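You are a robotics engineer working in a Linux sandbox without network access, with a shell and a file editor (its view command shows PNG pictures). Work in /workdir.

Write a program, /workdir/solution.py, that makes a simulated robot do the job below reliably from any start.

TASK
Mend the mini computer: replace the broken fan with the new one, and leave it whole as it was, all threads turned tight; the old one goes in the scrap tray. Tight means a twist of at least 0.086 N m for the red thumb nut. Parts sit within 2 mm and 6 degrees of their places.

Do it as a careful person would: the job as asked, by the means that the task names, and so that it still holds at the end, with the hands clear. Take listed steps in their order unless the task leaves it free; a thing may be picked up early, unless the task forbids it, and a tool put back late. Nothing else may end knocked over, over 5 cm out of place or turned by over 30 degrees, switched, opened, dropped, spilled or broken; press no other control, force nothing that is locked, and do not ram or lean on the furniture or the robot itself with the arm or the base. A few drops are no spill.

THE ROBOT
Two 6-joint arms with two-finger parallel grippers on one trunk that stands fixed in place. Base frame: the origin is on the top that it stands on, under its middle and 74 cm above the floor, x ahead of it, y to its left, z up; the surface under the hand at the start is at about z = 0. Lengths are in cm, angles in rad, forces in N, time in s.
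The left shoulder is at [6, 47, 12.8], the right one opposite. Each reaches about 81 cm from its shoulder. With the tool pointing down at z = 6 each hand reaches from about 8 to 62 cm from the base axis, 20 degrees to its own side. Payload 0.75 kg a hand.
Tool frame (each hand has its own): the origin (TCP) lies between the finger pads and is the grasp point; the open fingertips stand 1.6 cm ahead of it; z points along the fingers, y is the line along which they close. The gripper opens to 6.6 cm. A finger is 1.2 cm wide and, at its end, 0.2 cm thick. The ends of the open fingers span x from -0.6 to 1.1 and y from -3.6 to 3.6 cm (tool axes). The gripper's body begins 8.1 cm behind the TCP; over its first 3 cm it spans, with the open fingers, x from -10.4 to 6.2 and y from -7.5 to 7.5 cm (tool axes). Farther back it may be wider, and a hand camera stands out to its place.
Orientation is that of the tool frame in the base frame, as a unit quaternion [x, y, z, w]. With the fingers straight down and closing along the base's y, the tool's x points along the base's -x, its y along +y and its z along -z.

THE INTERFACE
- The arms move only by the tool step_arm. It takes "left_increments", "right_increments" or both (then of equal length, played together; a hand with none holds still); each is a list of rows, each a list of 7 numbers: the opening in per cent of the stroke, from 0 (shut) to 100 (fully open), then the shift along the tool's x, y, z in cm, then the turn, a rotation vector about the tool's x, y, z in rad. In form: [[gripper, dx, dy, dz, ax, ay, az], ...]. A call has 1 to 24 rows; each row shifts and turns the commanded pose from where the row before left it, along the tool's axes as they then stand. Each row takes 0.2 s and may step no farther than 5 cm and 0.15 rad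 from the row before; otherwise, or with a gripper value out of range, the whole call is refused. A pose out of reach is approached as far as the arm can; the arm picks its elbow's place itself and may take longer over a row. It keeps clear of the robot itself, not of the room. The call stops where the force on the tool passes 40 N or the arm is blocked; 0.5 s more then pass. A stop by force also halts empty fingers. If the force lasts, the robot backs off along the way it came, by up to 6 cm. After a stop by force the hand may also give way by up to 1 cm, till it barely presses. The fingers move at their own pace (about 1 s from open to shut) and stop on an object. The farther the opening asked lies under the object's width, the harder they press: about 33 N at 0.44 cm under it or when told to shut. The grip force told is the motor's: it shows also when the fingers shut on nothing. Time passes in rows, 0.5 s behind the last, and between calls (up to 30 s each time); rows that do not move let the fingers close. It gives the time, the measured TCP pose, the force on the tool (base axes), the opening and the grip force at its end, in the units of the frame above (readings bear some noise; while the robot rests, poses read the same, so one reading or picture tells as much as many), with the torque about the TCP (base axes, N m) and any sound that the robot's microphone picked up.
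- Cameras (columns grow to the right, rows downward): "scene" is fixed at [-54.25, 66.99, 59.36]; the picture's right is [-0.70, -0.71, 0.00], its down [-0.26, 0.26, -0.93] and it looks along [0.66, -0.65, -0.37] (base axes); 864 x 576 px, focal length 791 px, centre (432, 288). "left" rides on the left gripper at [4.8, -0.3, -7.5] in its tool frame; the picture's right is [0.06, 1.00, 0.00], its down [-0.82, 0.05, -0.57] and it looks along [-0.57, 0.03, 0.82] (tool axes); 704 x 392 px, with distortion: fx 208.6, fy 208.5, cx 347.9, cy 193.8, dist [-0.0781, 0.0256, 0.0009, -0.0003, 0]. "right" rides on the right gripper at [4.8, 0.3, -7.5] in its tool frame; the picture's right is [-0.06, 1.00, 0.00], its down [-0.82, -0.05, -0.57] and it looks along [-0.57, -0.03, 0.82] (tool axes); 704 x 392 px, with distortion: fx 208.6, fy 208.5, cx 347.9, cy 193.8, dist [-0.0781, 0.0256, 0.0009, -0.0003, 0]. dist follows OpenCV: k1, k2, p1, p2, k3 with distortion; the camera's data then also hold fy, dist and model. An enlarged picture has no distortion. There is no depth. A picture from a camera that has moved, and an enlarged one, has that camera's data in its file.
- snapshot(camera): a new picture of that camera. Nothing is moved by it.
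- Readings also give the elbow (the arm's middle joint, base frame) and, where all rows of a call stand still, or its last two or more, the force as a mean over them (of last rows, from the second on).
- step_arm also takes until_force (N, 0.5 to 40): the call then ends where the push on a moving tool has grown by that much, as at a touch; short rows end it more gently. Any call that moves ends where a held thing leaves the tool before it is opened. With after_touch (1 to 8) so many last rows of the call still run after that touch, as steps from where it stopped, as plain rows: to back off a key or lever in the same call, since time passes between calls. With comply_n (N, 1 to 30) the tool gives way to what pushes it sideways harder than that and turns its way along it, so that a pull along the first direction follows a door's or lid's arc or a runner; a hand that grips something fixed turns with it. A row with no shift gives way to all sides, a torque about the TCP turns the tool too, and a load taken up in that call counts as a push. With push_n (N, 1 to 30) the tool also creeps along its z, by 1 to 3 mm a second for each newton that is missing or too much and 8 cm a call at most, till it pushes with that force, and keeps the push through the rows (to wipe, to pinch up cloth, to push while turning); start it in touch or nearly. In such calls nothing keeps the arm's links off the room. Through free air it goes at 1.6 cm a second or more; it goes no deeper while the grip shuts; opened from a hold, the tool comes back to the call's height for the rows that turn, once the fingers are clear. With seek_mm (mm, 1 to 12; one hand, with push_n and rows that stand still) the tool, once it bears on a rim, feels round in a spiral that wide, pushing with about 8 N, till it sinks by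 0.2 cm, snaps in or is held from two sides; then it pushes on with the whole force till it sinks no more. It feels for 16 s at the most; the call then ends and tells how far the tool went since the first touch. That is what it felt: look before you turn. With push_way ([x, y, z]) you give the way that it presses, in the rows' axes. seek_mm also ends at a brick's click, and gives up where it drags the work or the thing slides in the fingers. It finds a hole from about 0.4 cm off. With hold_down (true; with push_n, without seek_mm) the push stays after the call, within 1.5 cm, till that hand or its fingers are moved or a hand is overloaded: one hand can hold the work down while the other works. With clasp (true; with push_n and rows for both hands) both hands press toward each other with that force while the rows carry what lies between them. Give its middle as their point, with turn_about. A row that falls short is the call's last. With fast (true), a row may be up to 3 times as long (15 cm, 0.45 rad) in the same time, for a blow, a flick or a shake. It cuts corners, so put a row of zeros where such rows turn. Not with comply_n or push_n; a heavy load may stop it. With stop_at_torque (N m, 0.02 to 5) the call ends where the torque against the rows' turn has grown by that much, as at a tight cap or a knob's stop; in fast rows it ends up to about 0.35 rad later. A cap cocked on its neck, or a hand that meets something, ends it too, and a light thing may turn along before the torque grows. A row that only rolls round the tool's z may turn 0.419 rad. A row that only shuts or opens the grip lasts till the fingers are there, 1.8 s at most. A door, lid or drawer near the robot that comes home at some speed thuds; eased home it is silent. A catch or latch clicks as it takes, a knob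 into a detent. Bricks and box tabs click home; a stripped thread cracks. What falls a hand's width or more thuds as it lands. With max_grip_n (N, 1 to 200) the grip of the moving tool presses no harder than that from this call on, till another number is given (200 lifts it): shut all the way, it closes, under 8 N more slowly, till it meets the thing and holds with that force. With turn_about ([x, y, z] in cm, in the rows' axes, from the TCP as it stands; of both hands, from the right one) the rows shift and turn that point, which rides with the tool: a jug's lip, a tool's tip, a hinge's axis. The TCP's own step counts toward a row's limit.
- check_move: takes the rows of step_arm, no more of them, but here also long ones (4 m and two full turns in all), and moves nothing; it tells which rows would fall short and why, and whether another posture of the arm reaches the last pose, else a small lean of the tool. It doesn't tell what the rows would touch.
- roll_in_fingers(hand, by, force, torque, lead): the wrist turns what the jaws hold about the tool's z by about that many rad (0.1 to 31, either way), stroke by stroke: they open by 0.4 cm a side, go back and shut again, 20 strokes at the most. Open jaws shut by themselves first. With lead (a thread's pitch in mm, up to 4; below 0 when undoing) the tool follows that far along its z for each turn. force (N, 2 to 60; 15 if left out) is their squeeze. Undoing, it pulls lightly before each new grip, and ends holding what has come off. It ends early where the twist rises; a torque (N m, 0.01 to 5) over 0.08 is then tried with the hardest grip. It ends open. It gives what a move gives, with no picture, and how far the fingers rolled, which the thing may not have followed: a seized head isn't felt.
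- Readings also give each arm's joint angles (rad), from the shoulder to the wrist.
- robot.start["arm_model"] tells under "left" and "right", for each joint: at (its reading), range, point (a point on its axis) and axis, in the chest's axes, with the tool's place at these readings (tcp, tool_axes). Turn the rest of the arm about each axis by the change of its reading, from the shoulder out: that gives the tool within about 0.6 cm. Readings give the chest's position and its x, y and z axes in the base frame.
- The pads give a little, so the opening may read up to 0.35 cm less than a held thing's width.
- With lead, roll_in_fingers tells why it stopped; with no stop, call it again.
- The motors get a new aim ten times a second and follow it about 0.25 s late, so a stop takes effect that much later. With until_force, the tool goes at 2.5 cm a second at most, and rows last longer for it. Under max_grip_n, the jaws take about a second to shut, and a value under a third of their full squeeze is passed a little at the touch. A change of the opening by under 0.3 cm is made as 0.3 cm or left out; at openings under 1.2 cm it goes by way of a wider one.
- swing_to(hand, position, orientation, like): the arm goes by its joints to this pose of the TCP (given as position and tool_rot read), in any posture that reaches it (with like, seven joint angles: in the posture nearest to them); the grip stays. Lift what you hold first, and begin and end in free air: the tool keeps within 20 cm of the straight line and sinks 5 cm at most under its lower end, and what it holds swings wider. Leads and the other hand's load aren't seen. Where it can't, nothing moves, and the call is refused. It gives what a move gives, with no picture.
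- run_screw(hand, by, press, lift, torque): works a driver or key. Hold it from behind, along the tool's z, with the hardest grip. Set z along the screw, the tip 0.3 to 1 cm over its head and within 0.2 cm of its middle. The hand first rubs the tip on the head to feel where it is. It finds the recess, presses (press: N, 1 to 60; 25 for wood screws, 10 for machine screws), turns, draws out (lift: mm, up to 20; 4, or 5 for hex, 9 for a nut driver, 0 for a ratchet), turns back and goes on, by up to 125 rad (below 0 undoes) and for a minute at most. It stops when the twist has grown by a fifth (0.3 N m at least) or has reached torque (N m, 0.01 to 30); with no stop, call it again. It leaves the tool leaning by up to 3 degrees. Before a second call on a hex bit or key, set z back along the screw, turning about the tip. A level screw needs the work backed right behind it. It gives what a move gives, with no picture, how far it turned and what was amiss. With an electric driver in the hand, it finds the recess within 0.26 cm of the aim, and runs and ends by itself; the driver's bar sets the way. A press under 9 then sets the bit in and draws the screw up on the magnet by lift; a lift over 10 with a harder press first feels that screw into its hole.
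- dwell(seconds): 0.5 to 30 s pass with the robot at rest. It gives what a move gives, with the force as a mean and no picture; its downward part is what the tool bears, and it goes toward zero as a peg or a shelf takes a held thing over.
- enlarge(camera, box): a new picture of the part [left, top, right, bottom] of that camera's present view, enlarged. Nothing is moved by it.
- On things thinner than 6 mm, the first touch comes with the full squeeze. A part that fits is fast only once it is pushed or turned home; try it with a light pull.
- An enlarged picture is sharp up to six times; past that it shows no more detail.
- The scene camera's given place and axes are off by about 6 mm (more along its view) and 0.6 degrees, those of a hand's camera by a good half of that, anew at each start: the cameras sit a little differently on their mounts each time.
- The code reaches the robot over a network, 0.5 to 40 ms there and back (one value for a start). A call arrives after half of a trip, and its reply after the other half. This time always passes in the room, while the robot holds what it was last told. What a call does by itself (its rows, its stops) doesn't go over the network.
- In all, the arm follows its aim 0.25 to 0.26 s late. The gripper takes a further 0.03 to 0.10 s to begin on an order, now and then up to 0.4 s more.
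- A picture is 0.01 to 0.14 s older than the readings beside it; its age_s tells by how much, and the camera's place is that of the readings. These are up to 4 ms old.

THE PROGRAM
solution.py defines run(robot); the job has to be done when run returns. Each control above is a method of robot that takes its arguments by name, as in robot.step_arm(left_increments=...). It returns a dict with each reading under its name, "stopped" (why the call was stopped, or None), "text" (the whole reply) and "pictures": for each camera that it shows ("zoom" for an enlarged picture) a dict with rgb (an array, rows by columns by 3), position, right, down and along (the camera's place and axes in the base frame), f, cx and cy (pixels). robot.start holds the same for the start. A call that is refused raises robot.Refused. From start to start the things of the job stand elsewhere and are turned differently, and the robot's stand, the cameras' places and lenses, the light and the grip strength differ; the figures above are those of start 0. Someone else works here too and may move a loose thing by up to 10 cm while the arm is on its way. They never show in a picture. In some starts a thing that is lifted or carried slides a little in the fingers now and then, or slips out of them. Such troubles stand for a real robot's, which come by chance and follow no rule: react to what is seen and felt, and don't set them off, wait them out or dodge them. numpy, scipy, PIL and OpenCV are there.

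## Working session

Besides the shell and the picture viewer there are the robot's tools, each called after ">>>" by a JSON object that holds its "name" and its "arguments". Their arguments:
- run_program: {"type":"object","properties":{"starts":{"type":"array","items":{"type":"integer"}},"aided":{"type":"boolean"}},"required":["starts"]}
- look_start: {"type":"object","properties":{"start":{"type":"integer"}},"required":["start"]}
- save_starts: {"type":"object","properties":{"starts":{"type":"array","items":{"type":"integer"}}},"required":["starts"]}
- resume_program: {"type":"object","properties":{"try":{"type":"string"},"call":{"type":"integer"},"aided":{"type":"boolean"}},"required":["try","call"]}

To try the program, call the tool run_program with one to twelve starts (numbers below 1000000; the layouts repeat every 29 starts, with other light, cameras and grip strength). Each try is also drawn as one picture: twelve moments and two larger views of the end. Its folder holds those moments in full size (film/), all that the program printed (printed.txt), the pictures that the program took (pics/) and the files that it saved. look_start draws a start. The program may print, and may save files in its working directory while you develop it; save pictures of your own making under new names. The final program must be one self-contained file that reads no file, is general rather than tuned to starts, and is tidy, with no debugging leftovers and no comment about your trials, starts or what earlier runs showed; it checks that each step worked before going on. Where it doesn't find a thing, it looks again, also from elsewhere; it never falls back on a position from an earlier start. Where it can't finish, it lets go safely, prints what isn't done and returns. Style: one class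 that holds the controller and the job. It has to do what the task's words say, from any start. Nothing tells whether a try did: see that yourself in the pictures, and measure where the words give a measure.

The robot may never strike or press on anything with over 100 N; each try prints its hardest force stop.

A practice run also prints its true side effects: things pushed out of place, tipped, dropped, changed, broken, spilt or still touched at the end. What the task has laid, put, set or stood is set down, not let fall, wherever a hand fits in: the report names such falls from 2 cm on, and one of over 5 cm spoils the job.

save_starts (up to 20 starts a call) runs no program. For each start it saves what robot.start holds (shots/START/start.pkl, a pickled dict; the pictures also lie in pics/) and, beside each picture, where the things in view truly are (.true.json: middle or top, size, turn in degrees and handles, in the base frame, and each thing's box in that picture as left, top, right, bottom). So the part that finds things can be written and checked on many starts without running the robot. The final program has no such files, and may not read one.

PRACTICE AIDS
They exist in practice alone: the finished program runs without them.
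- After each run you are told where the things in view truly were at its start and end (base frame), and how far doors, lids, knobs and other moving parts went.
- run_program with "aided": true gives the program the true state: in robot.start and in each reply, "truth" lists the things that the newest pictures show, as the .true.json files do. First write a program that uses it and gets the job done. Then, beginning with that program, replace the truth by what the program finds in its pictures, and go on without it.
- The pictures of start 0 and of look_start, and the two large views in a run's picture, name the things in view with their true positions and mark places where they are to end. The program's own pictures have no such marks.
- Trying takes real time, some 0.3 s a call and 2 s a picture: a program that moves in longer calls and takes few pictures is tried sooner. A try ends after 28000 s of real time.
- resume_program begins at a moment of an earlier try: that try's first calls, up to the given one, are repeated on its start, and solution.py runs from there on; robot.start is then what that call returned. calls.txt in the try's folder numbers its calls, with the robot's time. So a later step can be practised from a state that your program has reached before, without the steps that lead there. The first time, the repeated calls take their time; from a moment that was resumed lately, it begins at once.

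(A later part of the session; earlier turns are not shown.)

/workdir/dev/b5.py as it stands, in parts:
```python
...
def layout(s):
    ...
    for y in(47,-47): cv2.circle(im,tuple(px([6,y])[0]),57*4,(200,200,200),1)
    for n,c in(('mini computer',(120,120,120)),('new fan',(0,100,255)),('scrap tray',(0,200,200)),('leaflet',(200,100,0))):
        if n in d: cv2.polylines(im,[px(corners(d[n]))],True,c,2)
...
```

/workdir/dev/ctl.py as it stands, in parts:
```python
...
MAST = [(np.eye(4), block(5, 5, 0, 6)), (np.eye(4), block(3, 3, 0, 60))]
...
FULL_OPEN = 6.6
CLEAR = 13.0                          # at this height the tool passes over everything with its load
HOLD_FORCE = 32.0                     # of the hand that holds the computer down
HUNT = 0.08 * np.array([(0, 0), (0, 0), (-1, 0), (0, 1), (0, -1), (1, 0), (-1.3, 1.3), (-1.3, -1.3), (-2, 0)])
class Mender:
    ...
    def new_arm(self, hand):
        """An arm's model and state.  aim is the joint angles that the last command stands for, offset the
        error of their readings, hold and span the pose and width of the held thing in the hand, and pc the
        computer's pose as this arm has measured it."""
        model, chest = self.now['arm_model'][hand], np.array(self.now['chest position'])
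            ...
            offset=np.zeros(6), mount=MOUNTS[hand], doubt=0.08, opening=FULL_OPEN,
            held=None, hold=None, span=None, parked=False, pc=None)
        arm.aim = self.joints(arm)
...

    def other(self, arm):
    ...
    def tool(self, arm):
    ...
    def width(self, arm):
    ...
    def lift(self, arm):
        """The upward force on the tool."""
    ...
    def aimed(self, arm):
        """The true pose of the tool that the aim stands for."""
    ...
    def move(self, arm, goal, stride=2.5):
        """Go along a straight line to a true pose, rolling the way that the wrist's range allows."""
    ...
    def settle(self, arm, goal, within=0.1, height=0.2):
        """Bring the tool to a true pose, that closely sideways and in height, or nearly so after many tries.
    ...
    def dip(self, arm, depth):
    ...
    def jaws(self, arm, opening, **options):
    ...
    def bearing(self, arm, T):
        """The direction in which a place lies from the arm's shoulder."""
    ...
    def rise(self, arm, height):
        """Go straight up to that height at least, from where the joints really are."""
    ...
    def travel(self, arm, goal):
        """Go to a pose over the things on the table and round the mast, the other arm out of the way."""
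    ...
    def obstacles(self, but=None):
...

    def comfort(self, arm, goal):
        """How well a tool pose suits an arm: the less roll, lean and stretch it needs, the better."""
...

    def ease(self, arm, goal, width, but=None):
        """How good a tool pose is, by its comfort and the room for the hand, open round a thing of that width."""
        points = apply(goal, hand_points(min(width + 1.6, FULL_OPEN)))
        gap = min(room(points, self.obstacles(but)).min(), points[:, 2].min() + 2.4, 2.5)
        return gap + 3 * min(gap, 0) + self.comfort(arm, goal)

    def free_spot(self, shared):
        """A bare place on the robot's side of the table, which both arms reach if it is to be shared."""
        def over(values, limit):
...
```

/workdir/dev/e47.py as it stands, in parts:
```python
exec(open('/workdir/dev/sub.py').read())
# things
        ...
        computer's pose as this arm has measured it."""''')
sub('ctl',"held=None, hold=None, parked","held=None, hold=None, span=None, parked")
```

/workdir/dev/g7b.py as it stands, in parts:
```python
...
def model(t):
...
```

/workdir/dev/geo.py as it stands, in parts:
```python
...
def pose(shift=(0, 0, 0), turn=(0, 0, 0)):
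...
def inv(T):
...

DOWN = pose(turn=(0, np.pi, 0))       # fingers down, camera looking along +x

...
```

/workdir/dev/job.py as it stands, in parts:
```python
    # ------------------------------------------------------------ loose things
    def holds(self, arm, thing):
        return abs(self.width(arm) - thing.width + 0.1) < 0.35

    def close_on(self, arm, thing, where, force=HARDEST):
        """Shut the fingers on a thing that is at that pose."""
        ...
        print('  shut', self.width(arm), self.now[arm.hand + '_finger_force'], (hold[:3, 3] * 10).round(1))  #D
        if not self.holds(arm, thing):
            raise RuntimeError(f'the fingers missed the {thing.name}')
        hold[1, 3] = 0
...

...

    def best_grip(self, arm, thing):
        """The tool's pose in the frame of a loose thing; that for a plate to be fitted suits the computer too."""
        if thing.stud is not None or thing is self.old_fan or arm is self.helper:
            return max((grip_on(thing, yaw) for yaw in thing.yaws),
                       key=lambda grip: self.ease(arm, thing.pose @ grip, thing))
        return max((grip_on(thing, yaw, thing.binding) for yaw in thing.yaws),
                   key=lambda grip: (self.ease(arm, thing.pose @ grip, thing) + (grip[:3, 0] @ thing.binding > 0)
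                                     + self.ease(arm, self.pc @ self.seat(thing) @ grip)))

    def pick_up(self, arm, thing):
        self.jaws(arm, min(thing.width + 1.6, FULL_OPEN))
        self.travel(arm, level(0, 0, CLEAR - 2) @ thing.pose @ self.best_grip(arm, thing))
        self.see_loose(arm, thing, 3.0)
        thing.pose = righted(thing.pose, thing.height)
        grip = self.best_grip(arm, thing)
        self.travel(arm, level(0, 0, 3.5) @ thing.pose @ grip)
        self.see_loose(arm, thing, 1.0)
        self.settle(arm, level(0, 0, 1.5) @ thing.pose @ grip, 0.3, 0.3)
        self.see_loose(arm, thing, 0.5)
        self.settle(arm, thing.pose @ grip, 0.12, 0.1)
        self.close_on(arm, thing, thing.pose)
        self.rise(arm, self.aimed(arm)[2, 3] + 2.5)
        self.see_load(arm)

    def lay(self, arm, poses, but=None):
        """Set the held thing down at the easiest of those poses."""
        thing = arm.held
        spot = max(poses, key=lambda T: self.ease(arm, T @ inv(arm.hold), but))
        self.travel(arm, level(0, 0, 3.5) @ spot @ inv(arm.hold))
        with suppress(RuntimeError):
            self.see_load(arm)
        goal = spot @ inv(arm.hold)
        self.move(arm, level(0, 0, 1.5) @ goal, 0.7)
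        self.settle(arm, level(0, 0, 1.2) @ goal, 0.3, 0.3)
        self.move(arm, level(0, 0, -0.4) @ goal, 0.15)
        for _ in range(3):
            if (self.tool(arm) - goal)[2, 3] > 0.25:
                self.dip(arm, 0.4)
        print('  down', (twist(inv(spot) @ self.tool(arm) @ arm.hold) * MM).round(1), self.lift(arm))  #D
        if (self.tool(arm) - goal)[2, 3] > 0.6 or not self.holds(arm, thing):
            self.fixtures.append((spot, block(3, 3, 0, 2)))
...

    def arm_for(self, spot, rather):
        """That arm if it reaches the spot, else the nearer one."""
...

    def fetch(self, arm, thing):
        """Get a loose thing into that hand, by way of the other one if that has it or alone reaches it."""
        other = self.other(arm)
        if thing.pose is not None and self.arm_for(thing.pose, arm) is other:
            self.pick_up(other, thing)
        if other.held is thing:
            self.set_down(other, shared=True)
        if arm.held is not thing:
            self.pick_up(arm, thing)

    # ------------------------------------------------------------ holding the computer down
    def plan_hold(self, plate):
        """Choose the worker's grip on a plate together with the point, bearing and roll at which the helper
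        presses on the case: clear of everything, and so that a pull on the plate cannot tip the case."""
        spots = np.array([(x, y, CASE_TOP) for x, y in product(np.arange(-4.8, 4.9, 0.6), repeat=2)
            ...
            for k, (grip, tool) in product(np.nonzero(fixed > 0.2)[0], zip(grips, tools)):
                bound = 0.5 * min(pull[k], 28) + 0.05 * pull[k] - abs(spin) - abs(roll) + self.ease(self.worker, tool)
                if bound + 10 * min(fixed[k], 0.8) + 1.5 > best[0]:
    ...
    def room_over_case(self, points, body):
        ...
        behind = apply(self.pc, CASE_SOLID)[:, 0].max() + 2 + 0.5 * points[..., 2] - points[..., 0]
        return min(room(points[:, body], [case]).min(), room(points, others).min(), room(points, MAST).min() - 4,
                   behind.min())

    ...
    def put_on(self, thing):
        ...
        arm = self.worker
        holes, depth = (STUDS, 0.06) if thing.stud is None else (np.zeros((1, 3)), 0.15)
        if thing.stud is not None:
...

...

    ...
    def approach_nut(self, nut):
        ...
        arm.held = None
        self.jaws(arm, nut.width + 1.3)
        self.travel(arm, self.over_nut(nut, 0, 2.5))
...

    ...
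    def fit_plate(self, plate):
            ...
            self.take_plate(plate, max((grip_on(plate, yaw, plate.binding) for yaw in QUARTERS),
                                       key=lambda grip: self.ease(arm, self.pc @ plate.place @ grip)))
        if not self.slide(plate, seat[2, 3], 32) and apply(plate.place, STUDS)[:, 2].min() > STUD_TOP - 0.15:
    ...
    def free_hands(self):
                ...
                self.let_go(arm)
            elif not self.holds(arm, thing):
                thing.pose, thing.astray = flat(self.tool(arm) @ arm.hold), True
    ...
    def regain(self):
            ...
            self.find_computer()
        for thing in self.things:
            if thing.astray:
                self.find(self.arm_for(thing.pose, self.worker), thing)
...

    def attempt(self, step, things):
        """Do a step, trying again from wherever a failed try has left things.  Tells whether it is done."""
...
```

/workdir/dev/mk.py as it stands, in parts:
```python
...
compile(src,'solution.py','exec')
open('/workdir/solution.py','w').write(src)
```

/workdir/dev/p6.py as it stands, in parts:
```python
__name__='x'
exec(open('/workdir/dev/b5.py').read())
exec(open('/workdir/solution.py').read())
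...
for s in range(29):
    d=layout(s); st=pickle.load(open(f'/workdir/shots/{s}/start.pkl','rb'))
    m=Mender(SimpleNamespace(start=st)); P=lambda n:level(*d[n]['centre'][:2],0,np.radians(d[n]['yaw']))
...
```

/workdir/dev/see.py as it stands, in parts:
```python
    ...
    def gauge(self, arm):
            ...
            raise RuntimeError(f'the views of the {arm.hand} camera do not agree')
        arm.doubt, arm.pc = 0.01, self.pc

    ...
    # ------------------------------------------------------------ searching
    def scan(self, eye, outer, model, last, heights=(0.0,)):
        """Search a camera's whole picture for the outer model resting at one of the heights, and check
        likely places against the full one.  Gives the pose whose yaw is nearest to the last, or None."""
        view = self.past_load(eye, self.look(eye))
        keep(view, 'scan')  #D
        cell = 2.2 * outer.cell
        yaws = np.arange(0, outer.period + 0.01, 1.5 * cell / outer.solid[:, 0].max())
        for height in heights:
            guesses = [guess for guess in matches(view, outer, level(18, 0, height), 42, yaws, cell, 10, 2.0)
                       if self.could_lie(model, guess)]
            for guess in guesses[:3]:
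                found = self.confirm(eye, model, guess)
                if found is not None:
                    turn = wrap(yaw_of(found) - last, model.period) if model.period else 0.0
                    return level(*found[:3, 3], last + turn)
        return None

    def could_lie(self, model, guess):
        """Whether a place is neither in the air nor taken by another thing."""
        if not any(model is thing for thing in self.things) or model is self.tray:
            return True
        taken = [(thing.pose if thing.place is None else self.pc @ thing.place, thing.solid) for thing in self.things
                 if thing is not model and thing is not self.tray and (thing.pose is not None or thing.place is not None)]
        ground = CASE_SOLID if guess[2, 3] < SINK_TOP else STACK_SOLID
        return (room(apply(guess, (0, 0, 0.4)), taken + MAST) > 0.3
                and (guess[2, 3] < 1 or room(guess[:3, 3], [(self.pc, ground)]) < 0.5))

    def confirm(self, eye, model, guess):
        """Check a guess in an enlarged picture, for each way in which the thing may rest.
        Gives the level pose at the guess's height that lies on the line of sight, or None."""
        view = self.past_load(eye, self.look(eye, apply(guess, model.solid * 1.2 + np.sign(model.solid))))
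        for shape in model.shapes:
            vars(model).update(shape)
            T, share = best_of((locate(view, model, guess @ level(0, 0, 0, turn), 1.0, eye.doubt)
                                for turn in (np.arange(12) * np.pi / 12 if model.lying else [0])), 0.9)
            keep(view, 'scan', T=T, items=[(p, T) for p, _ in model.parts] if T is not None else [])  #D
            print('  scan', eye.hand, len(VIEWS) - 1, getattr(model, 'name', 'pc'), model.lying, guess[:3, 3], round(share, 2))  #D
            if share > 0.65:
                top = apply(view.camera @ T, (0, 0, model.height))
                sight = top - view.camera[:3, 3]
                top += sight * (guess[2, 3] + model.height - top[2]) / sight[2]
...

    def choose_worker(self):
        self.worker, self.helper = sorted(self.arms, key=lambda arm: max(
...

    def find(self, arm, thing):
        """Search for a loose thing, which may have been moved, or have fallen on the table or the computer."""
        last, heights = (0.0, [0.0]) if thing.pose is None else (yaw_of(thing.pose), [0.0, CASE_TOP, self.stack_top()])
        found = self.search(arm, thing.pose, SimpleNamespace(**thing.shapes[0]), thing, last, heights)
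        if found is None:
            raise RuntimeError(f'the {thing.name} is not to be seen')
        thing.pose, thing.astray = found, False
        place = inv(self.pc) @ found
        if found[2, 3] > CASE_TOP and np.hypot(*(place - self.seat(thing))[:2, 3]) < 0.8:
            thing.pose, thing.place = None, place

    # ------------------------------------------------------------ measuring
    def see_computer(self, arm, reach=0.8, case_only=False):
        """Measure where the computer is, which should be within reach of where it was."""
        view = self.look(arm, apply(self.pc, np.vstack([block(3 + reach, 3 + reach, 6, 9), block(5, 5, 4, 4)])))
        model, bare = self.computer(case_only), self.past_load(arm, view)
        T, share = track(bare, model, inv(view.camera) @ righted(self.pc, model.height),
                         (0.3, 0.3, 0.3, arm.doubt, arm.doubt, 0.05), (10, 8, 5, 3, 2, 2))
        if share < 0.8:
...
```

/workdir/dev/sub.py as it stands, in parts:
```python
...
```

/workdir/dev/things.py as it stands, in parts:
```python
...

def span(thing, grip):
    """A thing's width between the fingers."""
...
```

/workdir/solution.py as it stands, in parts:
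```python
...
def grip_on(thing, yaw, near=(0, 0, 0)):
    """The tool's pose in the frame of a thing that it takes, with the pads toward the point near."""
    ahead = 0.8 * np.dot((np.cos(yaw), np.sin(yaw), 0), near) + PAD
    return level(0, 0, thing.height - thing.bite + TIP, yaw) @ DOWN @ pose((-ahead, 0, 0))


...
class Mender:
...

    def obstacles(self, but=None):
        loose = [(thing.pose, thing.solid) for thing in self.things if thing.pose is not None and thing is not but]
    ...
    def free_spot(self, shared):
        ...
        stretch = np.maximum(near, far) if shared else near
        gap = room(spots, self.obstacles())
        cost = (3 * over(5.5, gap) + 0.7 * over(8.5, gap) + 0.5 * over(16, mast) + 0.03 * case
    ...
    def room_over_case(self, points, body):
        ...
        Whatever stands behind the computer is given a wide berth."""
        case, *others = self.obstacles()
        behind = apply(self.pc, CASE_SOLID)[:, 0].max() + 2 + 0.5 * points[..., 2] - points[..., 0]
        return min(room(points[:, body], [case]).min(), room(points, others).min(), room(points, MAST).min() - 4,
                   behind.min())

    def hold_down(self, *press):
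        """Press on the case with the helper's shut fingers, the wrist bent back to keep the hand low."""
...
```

```bash
cd /workdir/dev; cat > e47b.py <<'E'
exec(open('/workdir/dev/sub.py').read())
between('things','def span',None,'''def span(thing, hold):
    """The width between the fingers of a thing that has that pose in the tool's frame."""
    return np.ptp(thing.solid[:, np.abs(hold[1, :2]).argmax()]).round(1)


def holes_of(thing):
    """Where the studs pass through a thing, in its own frame."""
    return STUDS if thing.stud is None else np.zeros((1, 3))
''')
sub('ctl','''offset the
        error of their readings, hold and span the pose and width of the held thing in the hand, and pc the
        computer's pose as this arm has measured it."""''','''offset the
        error of their readings, hold the pose of the held thing in the hand, and pc the computer's pose
        as this arm has measured it."""''')
sub('ctl',"held=None, hold=None, span=None, parked","held=None, hold=None, parked")
between('ctl','    def ease','    def free_spot','''    def ease(self, arm, goal, width, but=None):
        """How good a tool pose is, by its comfort and the room for the hand, open round a thing of that width."""
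        hand = hand_points(min(width + 1.6, FULL_OPEN))
        points = apply(goal, hand)
        gap = min(room(points, self.obstacles(but)).min(), points[hand[:, 2] < -TIP, 2].min(), 2.5)
        return gap + 3 * min(gap, 0) + self.comfort(arm, goal)

''')
# see
between('see','    def scan(','    def choose_worker','''    def scan(self, eye, outer, model, last, heights=(0.0,)):
        """Search a camera's whole picture for the outer model resting at one of the heights, and check
        likely places against the full one.  Gives the pose whose yaw is nearest to the last, or None."""
        view = self.past_load(eye, self.look(eye))
        keep(view, 'scan')  #D
        cell = 2.2 * outer.cell
        yaws = np.arange(0, outer.period + 0.01, 1.5 * cell / outer.solid[:, 0].max())
        for height in heights:
            guesses = [guess for guess, _ in matches(view, outer, level(18, 0, height), 42, yaws, cell, 10, 2.0)
                       if self.vacant(model, guess) and self.supported(guess)]
            for guess in guesses[:3]:
                found = self.confirm(eye, model, guess)
                if found is not None:
                    return facing(found, last, model.period)
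        return None

    def scan_leaning(self, arm, plate):
        """Search around the place where a plate was lost, for one that has not come to lie flat."""
        view = self.past_load(arm, self.look(arm, apply(flat(plate.pose), block(8, 8, 0, 8))))
        found, share = best_of(((T, share) for T, share in leaning_fits(view, plate, plate.pose[:2, 3], 7)
                                if self.vacant(plate, T) and apply(T, plate.solid)[:, 2].min() > -0.6), 0.8)
        keep(view, 'lean', last=plate.pose, items=[(plate.parts[0][0], inv(view.camera) @ found)] if share else [])  #D
        print('  leaning', len(VIEWS) - 1, round(share, 2), (found[:3, 3], np.degrees(tilt_of(found))) if share else '')  #D
        return found if share > 0.7 else None

    def vacant(self, model, T):
        """Whether what is seen at that pose cannot be one of the other things."""
        if not any(model is thing for thing in self.things) or model is self.tray:
            return True
        taken = [(thing.pose if thing.place is None else self.pc @ thing.place, thing.solid) for thing in self.things
                 if thing is not model and thing is not self.tray and (thing.pose is not None or thing.place is not None)]
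        return room(apply(T, (0, 0, model.shapes[0]['height'] - 0.2)), taken + MAST) > 0.08

    def supported(self, T):
        """Whether a level thing at that pose would rest on the table or the computer."""
        return T[2, 3] < 1 or room(T[:3, 3], [(self.pc, CASE_SOLID if T[2, 3] < SINK_TOP else STACK_SOLID)]) < 0.5

    def confirm(self, eye, model, guess):
        """Check a guess in an enlarged picture, for each way in which the thing may rest.  Gives the level
        pose at the guess's height that lies on the line of sight, unless it is seen to lean, or None."""
        view = self.past_load(eye, self.look(eye, apply(guess, model.solid * 1.2 + np.sign(model.solid))))
        for shape in model.shapes:
            vars(model).update(shape)
            T, share = best_of((locate(view, model, guess @ level(0, 0, 0, turn), 1.0, eye.doubt)
                                for turn in (np.arange(12) * np.pi / 12 if model.lying else [0])), 0.9)
            keep(view, 'scan', T=T, items=[(p, T) for p, _ in model.parts] if T is not None else [])  #D
            print('  scan', eye.hand, len(VIEWS) - 1, getattr(model, 'name', 'pc'), model.lying, guess[:3, 3], round(share, 2), ((view.camera @ T)[:3, 3], np.degrees(tilt_of(view.camera @ T)).round(1)) if share else '')  #D
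            if share > 0.65 and (eye.doubt > GAUGED or self.vacant(model, view.camera @ T)):
                if eye.doubt <= GAUGED and tilt_of(view.camera @ T) > LEANING:
                    return view.camera @ T
                top = apply(view.camera @ T, (0, 0, model.height))
                sight = top - view.camera[:3, 3]
                top += sight * (guess[2, 3] + model.height - top[2]) / sight[2]
                return level(*top[:2], guess[2, 3], yaw_of(view.camera @ T))
        return None

    def viewpoints(self, arm, last):
        """Bring a camera to one place after another: around the last known pose, then all over the table."""
        if last is not None:
            over = level(*last[:2, 3], 21, self.bearing(arm, last))
            for ahead, side in ((3, 0), (-6, 4), (10, -4)):
                self.travel(arm, over @ level(ahead, side, 0) @ DOWN)
                yield arm
        self.withdraw()
        yield self.scene
        for x, eye in product((24, 10, 37), self.arms):
            self.travel(eye, level(x, 0.35 * eye.shoulder[1], 30) @ DOWN)
            yield eye

    def find_computer(self):
        last = -1.73 if self.pc is None else yaw_of(self.pc)
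        for eye in self.viewpoints(self.worker, self.pc):
            found = self.scan(eye, self.computer(True), self.computer(), last)
            if found is not None:
                self.pc, self.lost = found, False
                return self.choose_worker()
        raise RuntimeError('the computer is not to be seen')

''')
between('see','    def find(','    # ------------------------------------------------------------ measuring','''    def find(self, arm, thing):
        """Search for a loose thing, which may have been moved, or have fallen on the table or the computer."""
        last, heights = (yaw_of(thing.pose), [0.0, CASE_TOP, self.stack_top()]) if thing.astray else (0.0, [0.0])
        for eye in self.viewpoints(arm, thing.pose):
            found = self.scan(eye, SimpleNamespace(**thing.shapes[0]), thing, last, heights)
            if found is None and eye is arm and thing.astray and thing.stud is None and thing is not self.tray:
                found = self.scan_leaning(arm, thing)
            if found is not None:
                break
        else:
            raise RuntimeError(f'the {thing.name} is not to be seen')
        thing.pose, thing.astray = found, False
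        place = facing(inv(self.pc) @ found, 0.0, thing.period)
        off = apply(place, holes_of(thing)) - apply(self.seat(thing), holes_of(thing))
        if place[2, 3] > SINK_TOP - 0.5 and np.hypot(*off[:, :2].T).max() < 0.7 and tilt_of(place) < 0.25:
            thing.pose, thing.place = None, place

''')
sub('see',"arm.doubt, arm.pc = 0.01, self.pc","arm.doubt, arm.pc = GAUGED, self.pc")
sub('see',"if not self.holds(arm, thing):","if not self.holds(arm, thing, arm.hold):")
sub('ctl',"HOLD_FORCE = 32.0","GAUGED = 0.01                         # the doubt in a hand camera's tilt, once its arm has been gauged\nLEANING = 0.1                         # from this tilt on, a thing is not taken to lie flat\nHOLD_FORCE = 32.0")
sub('geo','''DOWN = pose(''','''def facing(T, yaw, period):
    """Of the poses that look the same as T, the one whose yaw is nearest to that one."""
    off = yaw_of(T) - yaw
    return T @ level(0, 0, 0, (wrap(off, period) if period else 0.0) - off)


DOWN = pose(''')
# job
between('job','    def holds','    def close_on','''    def holds(self, arm, thing, hold):
        return -0.45 < self.width(arm) - span(thing, hold) < 0.1

''')
sub('job','''        if not self.holds(arm, thing):
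            raise RuntimeError(f'the fingers missed''','''        if not self.holds(arm, thing, hold):
            raise RuntimeError(f'the fingers missed''')
between('job','    def best_grip','    def arm_for','''    def best_grip(self, arm, thing):
        """The tool's pose in the frame of a loose thing: square to it if there is room, unlike those that have
        missed it, and for a plate that is to be fitted, such as suits the computer too."""
        fitting = thing.stud is None and thing is not self.old_fan and arm is self.worker

        def merit(grip):
            goal = thing.pose @ grip
            value = (self.ease(arm, goal, span(thing, inv(grip)), thing) - 3 * self.askew(thing, inv(grip))
                     - 2 * sum(np.linalg.norm(turn_of(inv(missed) @ goal)) < 0.2 for missed in thing.missed))
            if fitting and not self.askew(thing, inv(grip)):
                value += (grip[:3, 0] @ thing.binding > 0) + self.comfort(arm, self.pc @ self.seat(thing) @ grip)
            return value
        return max((grip_on(thing, yaw, thing.binding * fitting, pitch)
                    for yaw, pitch in product(thing.yaws, (0, 0.3, -0.3, 0.55, -0.55))), key=merit)

    def askew(self, thing, hold):
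        """Whether a thing is held aslant, or a lying nut by its ends."""
        return tilt_of(hold @ DOWN) > 0.2 or (thing.lying and abs(hold[1, 0]) > 0.5)

    def pick_up(self, arm, thing):
        grip = self.best_grip(arm, thing)
        self.jaws(arm, min(span(thing, inv(grip)) + 1.6, FULL_OPEN))
        self.travel(arm, thing.pose @ grip @ level(0, 0, 2 - CLEAR))
        self.see_loose(arm, thing, 3.0)
        if tilt_of(thing.pose) < LEANING:
            thing.pose = righted(thing.pose, thing.height)
        grip = self.best_grip(arm, thing)
        print('  grip', np.degrees(tilt_of(thing.pose)).round(1), np.degrees(tilt_of(grip @ DOWN)).round(), np.degrees(tilt_of(thing.pose @ grip @ DOWN)).round(), span(thing, inv(grip)), round(self.ease(arm, thing.pose @ grip, span(thing, inv(grip)), thing), 2), round(self.comfort(arm, thing.pose @ grip), 2))  #D
        thing.missed.append(thing.pose @ grip)
        self.jaws(arm, min(span(thing, inv(grip)) + 1.6, FULL_OPEN))
        self.travel(arm, thing.pose @ grip @ level(0, 0, -3.5))
        self.see_loose(arm, thing, 1.0)
        self.settle(arm, thing.pose @ grip @ level(0, 0, -1.5), 0.3, 0.3)
        self.see_loose(arm, thing, 0.5)
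        self.settle(arm, thing.pose @ grip, 0.12, 0.1)
        self.close_on(arm, thing, thing.pose)
        thing.missed.clear()
        self.rise(arm, self.aimed(arm)[2, 3] + 2.5)
        self.see_load(arm)

    def lay(self, arm, poses, but=None):
        """Set the held thing down at the easiest of those poses."""
        thing = arm.held
        spot = max(poses, key=lambda T: self.ease(arm, T @ inv(arm.hold), self.width(arm), but))
        self.travel(arm, level(0, 0, 3.5) @ spot @ inv(arm.hold))
        with suppress(RuntimeError):
            self.see_load(arm)
        goal = spot @ inv(arm.hold)
        self.move(arm, level(0, 0, 1.5) @ goal, 0.7)
        self.settle(arm, level(0, 0, 1.2) @ goal, 0.3, 0.3)
        self.move(arm, level(0, 0, -0.4) @ goal, 0.15)
        for _ in range(3):
            if (self.tool(arm) - goal)[2, 3] > 0.25:
                self.dip(arm, 0.4)
        print('  down', (twist(inv(spot) @ self.tool(arm) @ arm.hold) * MM).round(1), self.lift(arm))  #D
        if (self.tool(arm) - goal)[2, 3] > 0.6 or not self.holds(arm, thing, arm.hold):
            self.fixtures.append((spot, block(3, 3, 0, 2)))
            raise RuntimeError(f'the {thing.name} did not get down to its spot')
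        thing.pose = spot
        self.let_go(arm)
        self.rise(arm, spot[2, 3] + 6)

    def set_down(self, arm, shared=False):
        """Put the held thing on a free spot of the table.  A nut that is held square on its side is tipped,
        the camera underneath, so far that it falls onto its end."""
        thing, spot = arm.held, self.free_spot(shared)
        if not thing.lying or self.askew(thing, arm.hold):
            return self.lay(arm, [spot @ level(0, 0, 0, yaw) for yaw in TWELFTHS])
        tipped = pose(turn=(0, -0.87, 0)) @ level(NUT_HEIGHT / 2, 0, 0, np.pi * (arm.hold[0, 0] > 0))
        self.lay(arm, [spot @ level(0, 0, 0, self.bearing(arm, spot) + side * turn) @ tipped
                       for side in (1, -1) for turn in (1.1, 1.4, 1.7, 2.0)])
        vars(thing).update(thing.shapes[0], pose=spot)

''')
between('job','    def fetch','    # ------------------------------------------------------------ holding the computer','''    def fetch(self, arm, thing):
        """Get a loose thing square into that hand.  What the other hand alone reaches, and what cannot be
        taken the right way as it lies, is first set down on a free spot."""
        for _ in range(10):
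            holder = arm if arm.held is thing else self.other(arm)
            if holder.held is not thing:
                self.pick_up(self.arm_for(thing.pose, arm), thing)
            elif holder is not arm or thing.lying or self.askew(thing, arm.hold):
                self.set_down(holder, shared=holder is self.helper or arm is self.helper)
            else:
                return
        raise RuntimeError(f'the {thing.name} is not to be taken the right way')

''')
sub('job',"- abs(spin) - abs(roll) + self.ease(self.worker, tool)","- abs(spin + 0) - abs(roll) + self.comfort(self.worker, tool)".replace(' + 0',''))
sub('job',"room(points, others).min(), room(points, MAST)","room(points, others + [(self.pc, STACK_SOLID)]).min(),\n                   room(points, MAST)")
sub('job',""".min() - 4,
                   behind.min())""",""".min() - 4, behind.min())""")
sub('job',"self.jaws(arm, nut.width + 1.3)","self.jaws(arm, 2 * NUT_RADIUS + 1.3)")
sub('job',"key=lambda grip: self.ease(arm, self.pc @ plate.place @ grip)))","key=lambda grip: self.comfort(arm, self.pc @ plate.place @ grip)))")
sub('job',"elif not self.holds(arm, thing):","elif not self.holds(arm, thing, arm.hold):")
sub('job',"holes, depth = (STUDS, 0.06) if thing.stud is None else (np.zeros((1, 3)), 0.15)","holes, depth = holes_of(thing), 0.06 if thing.stud is None else 0.15")
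between('job','''        for thing in self.things:
            if thing.pose is not None and (thing.lying''','    def attempt','''        fallen = [thing for thing in self.things if thing.pose is not None and (thing.lying or thing.pose[2, 3] > 1)]
        for thing in sorted(fallen, key=lambda thing: -thing.pose[2, 3]):
            arm = self.arm_for(thing.pose, self.worker)
            self.pick_up(arm, thing)
            self.set_down(arm, shared=arm is self.helper)

''')
E
python3 e47b.py && python3 mk.py && echo ok; grep -n "search(\|could_lie" *.py | cut -c1-120
```

```text
ok
a7.py:37:    ms=[search(im,p,fmodel(z,wid(z,i)),Ts(z)[k],rad,rad) for i,(im,(p,w,k)) in enumerate(zip(imgs,views))]
a7.py:49:            m=search(img,pic,M,T,rad,rad)
vis0.py:27:def search(img,pic,M,T,rad,sig,shift=None):
vis0.py:47:        m,n,ok,b,off=search(img,pic,M,T,rad,rad*.7)
```

```bash
cd /workdir/dev; python3 - <<'E'
exec(open('/workdir/dev/sub.py').read())
sub('things','''    ahead = 0.8 * np.dot((np.cos(yaw), np.sin(yaw), 0), near) + PAD
    return level(0, 0, thing.height - thing.bite, yaw) @ DOWN @ pose(turn=(0, pitch, 0)) @ pose((-ahead, 0, -TIP))''',
'''    ahead = 0.8 * np.dot((np.cos(yaw), np.sin(yaw), 0), near)
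    tips = level(0, 0, thing.height - thing.bite, yaw) @ pose((ahead, 0, 0), (0, pitch, 0))
    return tips @ DOWN @ pose((-PAD, 0, -TIP))''')
E
python3 mk.py; cat > p7.py <<'E'
__name__='x'
exec(open('/workdir/dev/b5.py').read())
exec(open('/workdir/solution.py').read())
print=_print
import time
for s in map(int,sys.argv[1:] or range(29)):
    d=layout(s); st=pickle.load(open(f'/workdir/shots/{s}/start.pkl','rb'))
    m=Mender(SimpleNamespace(start=st)); P=lambda n:level(*d[n]['centre'][:2],0,np.radians(d[n]['yaw']))
    m.pc=P('mini computer'); m.choose_worker()
    m.new_fan.pose=P('new fan'); m.tray.pose=P('scrap tray') if 'scrap tray' in d else None
    for th in (*m.nuts,m.guard,m.filter):
        th.place=None; th.pose=m.free_spot(False)
    out=[]
    for th in (*m.nuts,m.guard,m.filter,m.new_fan):
        arm=m.arm_for(th.pose,m.worker); t=time.process_time(); g=m.best_grip(arm,th); t=time.process_time()-t
        out.append('%s %.0f %.1f %.1f'%(arm.hand[0],np.degrees(tilt_of(g@DOWN)),m.ease(arm,th.pose@g,span(th,inv(g)),th)-m.comfort(arm,th.pose@g),m.comfort(arm,th.pose@g)))
    print(s,' | '.join(out),round(t,2),end=' ')
    grip,*press=m.plan_hold(m.old_fan)
E
python3 p7.py 2>&1 | cut -c1-220
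```

```text
Still running in the background as job /tmp/bash_jobs.1000/f92633293080 (pid 11072).
```

```bash
cat /tmp/bash_jobs.1000/f92633293080/stdout; ps aux | grep python | head; cat /workdir/dev/b5.py | head -20
```

```text
agent    11203  0.0  0.0   4320  2692 ?        S    05:35   0:00 grep python
exec(open('/workdir/dev/off.py').read())
import json,glob
def layout(s):
    d={}
    for f in sorted(glob.glob(f'/workdir/shots/{s}/pics/*.true.json')):
        for t in json.load(open(f))['things']:
            if 'centre' in t: d[t['name']]=t
    return d
def corners(t):
    h=np.array(t['size'][:2])/2
    return apply(level(*t['centre'][:2],0,np.radians(t['yaw'])),[(a*h[0],b*h[1],0) for a,b in((1,1),(1,-1),(-1,-1),(-1,1))])[:,:2]
def gap(A,B):
    P=np.vstack([A[i]+np.outer(np.linspace(0,1,60),A[(i+1)%4]-A[i]) for i in range(4)])
    return min(-cv2.pointPolygonTest(B.astype(np.float32),tuple(map(float,p)),True) for p in P)
if __name__=='__main__':
  ims=[]
  for s in range(29):
    d=layout(s); im=np.full((400,330,3),255,np.uint8); px=lambda p:np.round(np.c_[(165-np.array(p)[...,1]*4).ravel(),(330-np.array(p)[...,0]*4).ravel()]).astype(np.int32)
    for y in(47,-47): cv2.circle(im,tuple(px([6,y])[0]),57*4,(200,200,200),1)
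    for n,c in(('mini computer',(120,120,120)),('new fan',(0,100,255)),('scrap tray',(0,200,200)),('leaflet',(200,100,0))):
```

```bash
cat /tmp/bash_jobs.1000/f92633293080/stdout; ps aux | grep p7.py | head -3
```

```text
agent    11356  0.0  0.0   4320  2636 ?        S    05:42   0:00 grep p7.py
```

```bash
kill -- -$(cat /tmp/bash_jobs.1000/f92633293080/pid); cd /workdir/dev; time timeout 200 python3 -u p7.py 0 6 2>&1 | cut -c1-220; sed -n '/def plan_hold/,/def room_over/p' job.py | head -5
```

```text
0 l 0 2.5 -0.0 | l 0 2.5 -0.0 | l 0 2.5 -0.5 | l 0 2.5 -0.4 | r 0 2.5 -0.0 0.13   plan [ 0.6 -4.8  4. ] spin -0.0 roll 0.5 gap 1.38 fixed 1.38 pull 28.0 0.0 0.62
6 r 0 2.5 -0.0 | r 0 2.5 -0.0 | r 0 2.5 -0.0 | r 0 2.5 -0.1 | r 0 2.5 -0.3 0.11   plan [-4.8 -4.8  4. ] spin -0.0 roll 0 gap 1.23 fixed 2.1 pull 28.0 3.14 0.4
    def plan_hold(self, plate):
        """Choose the worker's grip on a plate together with the point, bearing and roll at which the helper
        presses on the case: clear of everything, and so that a pull on the plate cannot tip the case."""
        spots = np.array([(x, y, CASE_TOP) for x, y in product(np.arange(-4.8, 4.9, 0.6), repeat=2)
                          if max(abs(x), abs(y)) > 3.5])bash: kill: (-11072) - No such process

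real	1m18.630s
user	1m15.726s
sys	0m0.281s
```

```bash
cat /tmp/bash_jobs.1000/f92633293080/stdout
```

```text
0 l 0 2.5 -0.0 | l 0 2.5 -0.0 | l 0 2.5 -0.5 | l 0 2.5 -0.4 | r 0 2.5 -0.0 0.12   plan [ 0.6 -4.8  4. ] spin -0.0 roll 0.5 gap 1.38 fixed 1.38 pull 28.0 0.0 0.62
1 l 0 1.7 -0.0 | l 0 2.5 -0.1 | l 0 1.2 -0.3 | l 0 1.2 -0.4 | l 0 2.5 -0.4 0.11   plan [ 1.8 -4.8  4. ] spin 0.4 roll 0 gap 1.33 fixed 1.33 pull 28.0 0.0 0.33
2 l 0 2.5 -0.0 | l 0 2.5 -0.3 | l 0 2.5 -0.4 | l 0 1.4 -0.3 | r 0 2.5 -0.2 0.12   plan [ 1.2 -4.8  4. ] spin -0.0 roll 0.5 gap 1.42 fixed 1.42 pull 28.0 0.0 0.49
3 l 0 2.2 -0.1 | l 0 2.5 -0.0 | l 0 2.5 -0.5 | l 0 2.0 -0.4 | l 0 2.4 -0.4 0.11   plan [ 1.8 -4.8  4. ] spin -0.0 roll 0.5 gap 1.46 fixed 1.5 pull 28.0 0.0 0.87
4 l 0 2.5 -0.0 | l 0 2.5 -0.0 | l 0 2.5 -0.4 | l 0 2.5 -0.5 | r 0 2.5 -0.2 0.11   plan [ 1.8 -4.8  4. ] spin 0.2 roll 0 gap 0.88 fixed 0.88 pull 28.0 3.14 2.44
5 r 0 2.5 -0.4 | r 0 2.5 -0.1 | r 0 1.7 -0.1 | r 0 1.2 -0.3 | r 0 2.5 -0.1 0.12   plan [-4.8 -4.8  4. ] spin -0.2 roll 0 gap 1.46 fixed 1.98 pull 28.0 3.14 0.29
6 r 0 2.5 -0.0 | r 0 2.5 -0.0 | r 0 2.5 -0.0 | r 0 2.5 -0.1 | r 0 2.5 -0.3 0.11   plan [-4.8 -4.8  4. ] spin -0.0 roll 0 gap 1.23 fixed 2.1 pull 28.0 3.14 0.4
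7 l 0 2.5 -0.1 | l 0 2.5 -0.0 | l 0 2.5 -0.4 | l 0 2.5 -0.7 | r 0 2.5 -0.1 0.11   plan [ 2.4 -4.8  4. ] spin 0.2 roll 0 gap 1.01 fixed 1.01 pull 26.7 3.14 2.68
8 l 0 2.5 -0.0 | l 0 2.5 -0.0 | l 0 2.3 -0.4 | l 0 2.5 -0.5 | r 0 2.5 -0.1 0.12   plan [ 2.4 -4.8  4. ] spin -0.2 roll 0 gap 0.76 fixed 0.76 pull 26.7 3.14 1.78
9 l 0 2.0 -0.1 | l 0 2.5 -0.3 | l 0 1.5 -0.4 | l 0 1.8 -0.4 | l 0 2.5 -0.3 0.13   plan [ 1.8 -4.8  4. ] spin 0.6 roll 0 gap 1.33 fixed 1.33 pull 28.0 0.0 0.74
10 l 0 2.5 -0.0 | l 0 2.5 -0.1 | l 0 2.5 -0.4 | l 0 2.5 -0.7 | r 0 2.5 -0.1 0.11   plan [4.2 3.  4. ] spin -0.0 roll 0 gap 0.9 fixed 0.9 pull 21.0 3.14 2.15
11 l 0 2.5 -0.0 | l 0 2.5 -0.0 | l 0 2.3 -0.4 | l 0 2.5 -0.4 | r 0 2.5 -0.0 0.12   plan [ 3.  -4.8  4. ] spin -0.2 roll 0 gap 1.1 fixed 1.1 pull 24.8 3.14 1.81
12 l 0 2.2 -0.0 | l 0 2.5 -0.3 | l 0 1.8 -0.3 | l 0 2.3 -0.4 | r 0 2.3 -0.0 0.11   plan [4.2 3.  4. ] spin -0.0 roll 0.5 gap 0.81 fixed 0.81 pull 21.0 1.57 0.37
13 l 0 2.5 -0.4 | l 0 2.5 -0.0 | l 0 2.5 -0.7 | l 0 1.4 -0.4 | r 0 2.5 -0.0 0.12   plan [ 3.6 -4.8  4. ] spin 0.4 roll 0 gap 1.09 fixed 1.26 pull 22.9 3.14 2.47
14 l 0 2.5 -0.4 | l 0 2.5 -0.1 | l 0 2.5 -0.3 | l 0 2.5 -0.5 | l 0 2.5 -0.5 0.13   plan [4.2 3.  4. ] spin 0.4 roll 0 gap 0.76 fixed 0.76 pull 21.0 1.57 0.51
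15 l 0 2.5 -0.1 | l 0 2.5 -0.1 | l 0 2.5 -0.5 | l 0 2.5 -0.7 | r 0 2.5 -0.2 0.11   plan [ 0.6 -4.8  4. ] spin -0.0 roll -0.5 gap 1.45 fixed 1.65 pull 28.0 0.0 0.26
16 l 0 2.5 -0.0 | l 0 2.5 -0.3 | l 0 2.5 -0.4 | l 0 1.5 -0.4 | r 0 2.5 -0.0 0.13   plan [ 3.6 -4.8  4. ] spin 0.2 roll 0 gap 0.83 fixed 0.95 pull 22.9 3.14 2.1
17 l 0 2.5 -0.1 | l 0 2.5 -0.1 | l 0 2.5 -0.5 | l 0 2.3 -0.3 | r 0 2.5 -0.3 0.12   plan [ 3.6 -4.2  4. ] spin -0.0 roll -0.5 gap 0.83 fixed 0.83 pull 22.9 3.14 1.65
18 l 0 2.2 -0.1 | l 0 2.5 -0.4 | l 0 1.9 -0.3 | l 0 2.3 -0.4 | l 0 2.5 -0.2 0.12   plan [ 1.8 -4.8  4. ] spin 0.2 roll 0 gap 1.33 fixed 1.33 pull 28.0 0.0 0.12
19 l 0 2.5 -0.1 | l 0 2.5 -0.0 | l 0 2.5 -0.4 | l 0 2.5 -0.4 | l 0 -2.3 -0.1 0.11   plan [ 1.8 -4.8  4. ] spin -0.0 roll 0 gap 0.8 fixed 0.8 pull 28.0 3.14 2.4
20 l 0 2.5 -0.0 | l 0 2.5 -0.0 | l 0 2.5 -0.4 | l 0 2.3 -0.3 | r 0 2.5 -0.2 0.11   plan [ 3.6 -4.8  4. ] spin 0.4 roll 0 gap 1.04 fixed 1.25 pull 22.9 3.14 2.44
21 l 0 2.5 -0.0 | l 0 2.5 -0.2 | l 0 2.3 -0.3 | l 0 1.9 -0.5 | l 0 2.5 -0.6 0.12   plan [ 3.6 -3.6  4. ] spin 0.2 roll -0.5 gap 0.83 fixed 0.83 pull 22.9 0.0 0.0
22 l 0 1.6 -0.0 | l 0 2.5 -0.0 | l 0 2.3 -0.4 | l 0 2.5 -0.5 | r 0 2.5 -0.0 0.11   plan [4.2 3.  4. ] spin 0.4 roll -0.5 gap 1.01 fixed 1.01 pull 21.0 1.57 0.77
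23 l 0 2.5 -0.1 | l 0 2.5 -0.3 | l 0 1.4 -0.5 | l 0 0.1 -0.3 | r 0 2.2 -0.3 0.12   plan [-3.6  2.4  4. ] spin 0.4 roll 0.5 gap 0.24 fixed 0.24 pull 23.8 1.57 0.19
24 l 0 2.5 -0.1 | l 0 2.5 -0.0 | l 0 2.5 -0.5 | l 0 2.2 -0.4 | r 0 2.5 -0.0 0.1   plan [4.2 2.4 4. ] spin 0.2 roll -0.5 gap 1.01 fixed 1.01 pull 21.0 1.57 0.79
25 l 0 1.9 -0.0 | l 0 2.5 -0.1 | l 0 1.0 -0.4 | l 0 1.8 -0.4 | l 0 2.5 -0.1 0.11   plan [4.2 1.8 4. ] spin 0.4 roll 0.5 gap 0.8 fixed 0.8 pull 21.0 0.0 0.29
26 l 0 2.2 -0.1 | l 0 2.5 -0.2 | l 0 2.5 -0.6 | l 0 1.4 -0.5 | l 0 2.5 -0.4 0.12   plan [4.2 1.8 4. ] spin 0.4 roll 0.5 gap 0.81 fixed 0.81 pull 21.0 0.0 0.07
27 l 0 2.4 -0.5 | l 0 2.5 -0.3 | l 0 2.5 -0.4 | l 0 1.8 -0.3 | l 0 2.5 -0.6 0.12   plan [ 1.8 -4.8  4. ] spin -0.0 roll 0 gap 0.69 fixed 0.69 pull 28.0 3.14 2.3
28 r 0 2.5 -0.2 | r 0 2.5 -0.1 | r 0 2.5 -0.1 | r 0 -0.1 -0.4 | r 0 2.5 -0.4 0.12   plan [-4.8  0.6  4. ] spin -0.2 roll 0.5 gap 1.63 fixed 1.71 pull 30.6 1.57 0.73
```

```bash
cd /workdir/dev; python3 - <<'E'
exec(open('/workdir/dev/sub.py').read())
between('ctl','    def obstacles','    def comfort','''    def obstacles(self, solids, but=None):
        """Blocks that cover what stands on the table; those solids stand for the computer."""
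        loose = [(thing.pose, thing.solid) for thing in self.things if thing.pose is not None and thing is not but]
        return [(self.pc, solid) for solid in solids] + self.fixtures + loose

''')
sub('ctl','''        points = apply(goal, hand)
        gap = min(room(points, self.obstacles(but)).min(), points''','''        points, computer = apply(goal, hand), [CASE_SOLID, block(2.7, 2.7, 0, self.stack_top()), *STUD_SOLIDS]
        gap = min(room(points, self.obstacles(computer, but)).min(), points''')
sub('ctl',"gap = room(spots, self.obstacles())","gap = room(spots, self.obstacles([CASE_SOLID]))")
between('job','        case, *others = self.obstacles()','    def hold_down','''        behind = apply(self.pc, CASE_SOLID)[:, 0].max() + 2 + 0.5 * points[..., 2] - points[..., 0]
        return min(room(points[:, body], [(self.pc, CASE_SOLID)]).min(), room(points, MAST).min() - 4,
                   room(points, self.obstacles([STACK_SOLID])).min(), behind.min())

''')
E
python3 mk.py; cat > p8.py <<'E'
__name__='x'
exec(open('/workdir/dev/b5.py').read())
exec(open('/workdir/solution.py').read())
print=_print
s=23
d=layout(s); st=pickle.load(open(f'/workdir/shots/{s}/start.pkl','rb'))
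m=Mender(SimpleNamespace(start=st)); P=lambda n:level(*d[n]['centre'][:2],0,np.radians(d[n]['yaw']))
m.pc=P('mini computer'); m.choose_worker()
m.new_fan.pose=P('new fan'); m.tray.pose=P('scrap tray')
for th in (*m.nuts,m.guard,m.filter):
    th.place=None; th.pose=m.free_spot(False)
print('pc',m.pc[:2,3],np.degrees(yaw_of(m.pc)),[(t.name,t.pose[:2,3]) for t in m.things if t.pose is not None])
t=time.time(); grip,spot,bearing,roll=m.plan_hold(m.old_fan); print(time.time()-t)
hand=hand_points(0); doubt=0.07*np.linalg.norm(hand-(PAD,0,TIP),axis=1)
pts=np.array([apply(pressing(spot,bearing,roll,b),hand) for b in (0,.4,1)])
print('case',room(pts[:,doubt>.35],[(m.pc,CASE_SOLID)]).min(),'mast',room(pts,MAST).min()-4,[round(room(pts,[o]).min(),2) for o in m.obstacles([STACK_SOLID])])
E
python3 p8.py; grep -h "  plan" ../runs/0*_start23/log.txt ../runs/0*_start52/log.txt 2>/dev/null
```

```text
pc [14.3 12. ] -177.0 [('new fan', array([ -3.5, -14.4])), ('dust filter', array([12.5, 24. ])), ('finger guard', array([ 0., 16.])), ('thumb nut', array([ 0. , 22.5])), ('thumb nut', array([19. , 25.5])), ('scrap tray', array([ 20.4, -18.3]))]
  plan [-3.6  2.4  4. ] spin 0.4 roll 0.5 gap 0.24 fixed 0.24 pull 23.8 1.57 0.19
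26.698073863983154
case 0.4445246688608544 mast 4.780347630905659 [np.float64(0.37), np.float64(8.78), np.float64(9.72), np.float64(30.02), np.float64(20.31), np.float64(20.3), np.float64(12.34), np.float64(15.98), np.float64(20.87), np.float64(14.75), np.float64(7.29)]
  plan [-4.8  3.   4. ] 0.2 1.02 21.6 3.14 1.38
  plan [-4.2  3.   4. ] 0.2 0.99 21.6 3.14 1.38
  plan [-4.8  3.   4. ] 0.2 1.02 21.6 3.14 1.4
  plan [-4.8  3.   4. ] 0.2 1.02 21.6 3.14 1.41
  plan [-4.8  1.2  4. ] 0.2 0.41 28.4 1.57 0.14
  plan [-1.8  4.8  4. ] 0.4 1.92 28.0 3.14 1.51
  plan [-4.2  3.   4. ] spin 0.2 roll 0.5 gap 1.07 fixed 1.07 pull 21.6 1.57 0.16
  plan [-4.2  3.   4. ] spin 0.2 roll 0.5 gap 1.06 fixed 1.07 pull 21.6 1.57 0.16
  plan [-4.8  3.   4. ] spin 0.2 roll 0.5 gap 0.17 fixed 0.51 pull 21.6 1.57 0.15
```

```bash
cd /workdir/dev; cat > z6.py <<'E'
exec_src=None
def tell(m,tag,name):
    m.look(m.scene)
    for t in m.robot.truth or []:
        if name in t['name']: _print(tag,t['name'],apply(inv(flat(m.pc)),t['centre']).round(1),'tilt',t['tilt'],'z',t['foot_top_z'])
def drop(m,th,d,way):
    arm=m.worker
    m.fetch(arm,th)
    m.travel(arm,level(*apply(flat(m.pc),(d*np.cos(way),d*np.sin(way),0))[:2],CLEAR,m.bearing(arm,m.pc)+0.3)@DOWN@pose((-arm.hold[0,3],0,0)))
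    m.jaws(arm,FULL_OPEN if th.stud is None else 3.0)
def recover(m):
    for n in range(3):
        try: m.regain(); return True
        except (RuntimeError,m.robot.Refused) as e:
            print('Trouble:',e,' < '.join(f.name for f in traceback.extract_tb(e.__traceback__)[::-1]))
def series(m,th,name,L):
    for k,(d,way) in enumerate(L):
        CUR[0]=k+1
        if th.place is not None: (m.lift_off if th.stud is None else m.unscrew)(th)
        drop(m,th,d,way); m.free_hands(); m.withdraw(); tell(m,f'{k+1} dropped {d}',name); ck(m,f'd{k+1}')
        if not recover(m): return
        m.withdraw(); tell(m,f'{k+1} regained',name); ck(m,f'r{k+1}')
def exp(m):
    for th in m.things: th.missed=[]
    if recover(m):
        m.withdraw(); tell(m,'0 regained','filter'); ck(m,'r0')
        series(m,m.filter,'filter',[(9.5,0)])
E
EXP=z6.py python3 mk.py 045_start48 d0
```

```text
resume at call 291
```

>>> {"name": "resume_program", "arguments": {"try": "045_start48", "call": 291, "aided": true}}

```text
start 48: the program ran to its end; ended at 829 s after 65 calls; force stops 0; side effects: none; picture: runs/047_start48/film.png
truly, at the start (base frame, cm): mini computer middle [27.0, 1.7, 4.4], turned -106.0 degrees; new fan middle [6.0, -8.6, 0.8], turned -65.0 degrees; dust filter middle [27.0, 1.7, 7.0], turned -106.0 degrees; finger guard middle [27.0, 1.7, 7.5], turned -106.0 degrees; red thumb nut middle [25.6, 4.2, 8.3], turned -106.0 degrees; red thumb nut middle [28.4, -0.8, 8.3], turned -106.0 degrees; broken fan middle [27.0, 1.7, 5.9], turned -106.0 degrees; scrap tray top [25.6, -28.2, 0.4], turned -94.0 degrees; leaflet middle [51.1, 5.7, 13.3], turned -77.0 degrees; scrap tray middle [25.6, -28.2, 1.4], turned -94.0 degrees
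truly, at the end (base frame, cm): mini computer middle [27.0, 1.7, 4.4], turned -106.0 degrees; new fan middle [6.0, -8.6, 0.8], turned -65.0 degrees; dust filter middle [22.3, -14.5, 0.3], turned -58.0 degrees; finger guard middle [5.8, 15.3, 0.3], turned 120.0 degrees; red thumb nut middle [14.1, 11.2, 0.6], turned -143.0 degrees; red thumb nut middle [18.8, 19.7, 0.6], turned -136.0 degrees; broken fan middle [27.0, 1.7, 6.0], turned -106.0 degrees; scrap tray top [25.6, -28.2, 0.4], turned -94.0 degrees; scrap tray middle [25.6, -28.2, 1.4], turned -94.0 degrees
0 regained dust filter [-15.4 -20.6   0.3] tilt 0 z [0.0, 0.6]
1 dropped 9.5 dust filter [17.  -0.5  0.3] tilt 180 z [0.0, 0.6]
1 regained dust filter [17.  -0.5  0.3] tilt 180 z [0.0, 0.6]
1 CK end call 356 t 829.4 real 116
```

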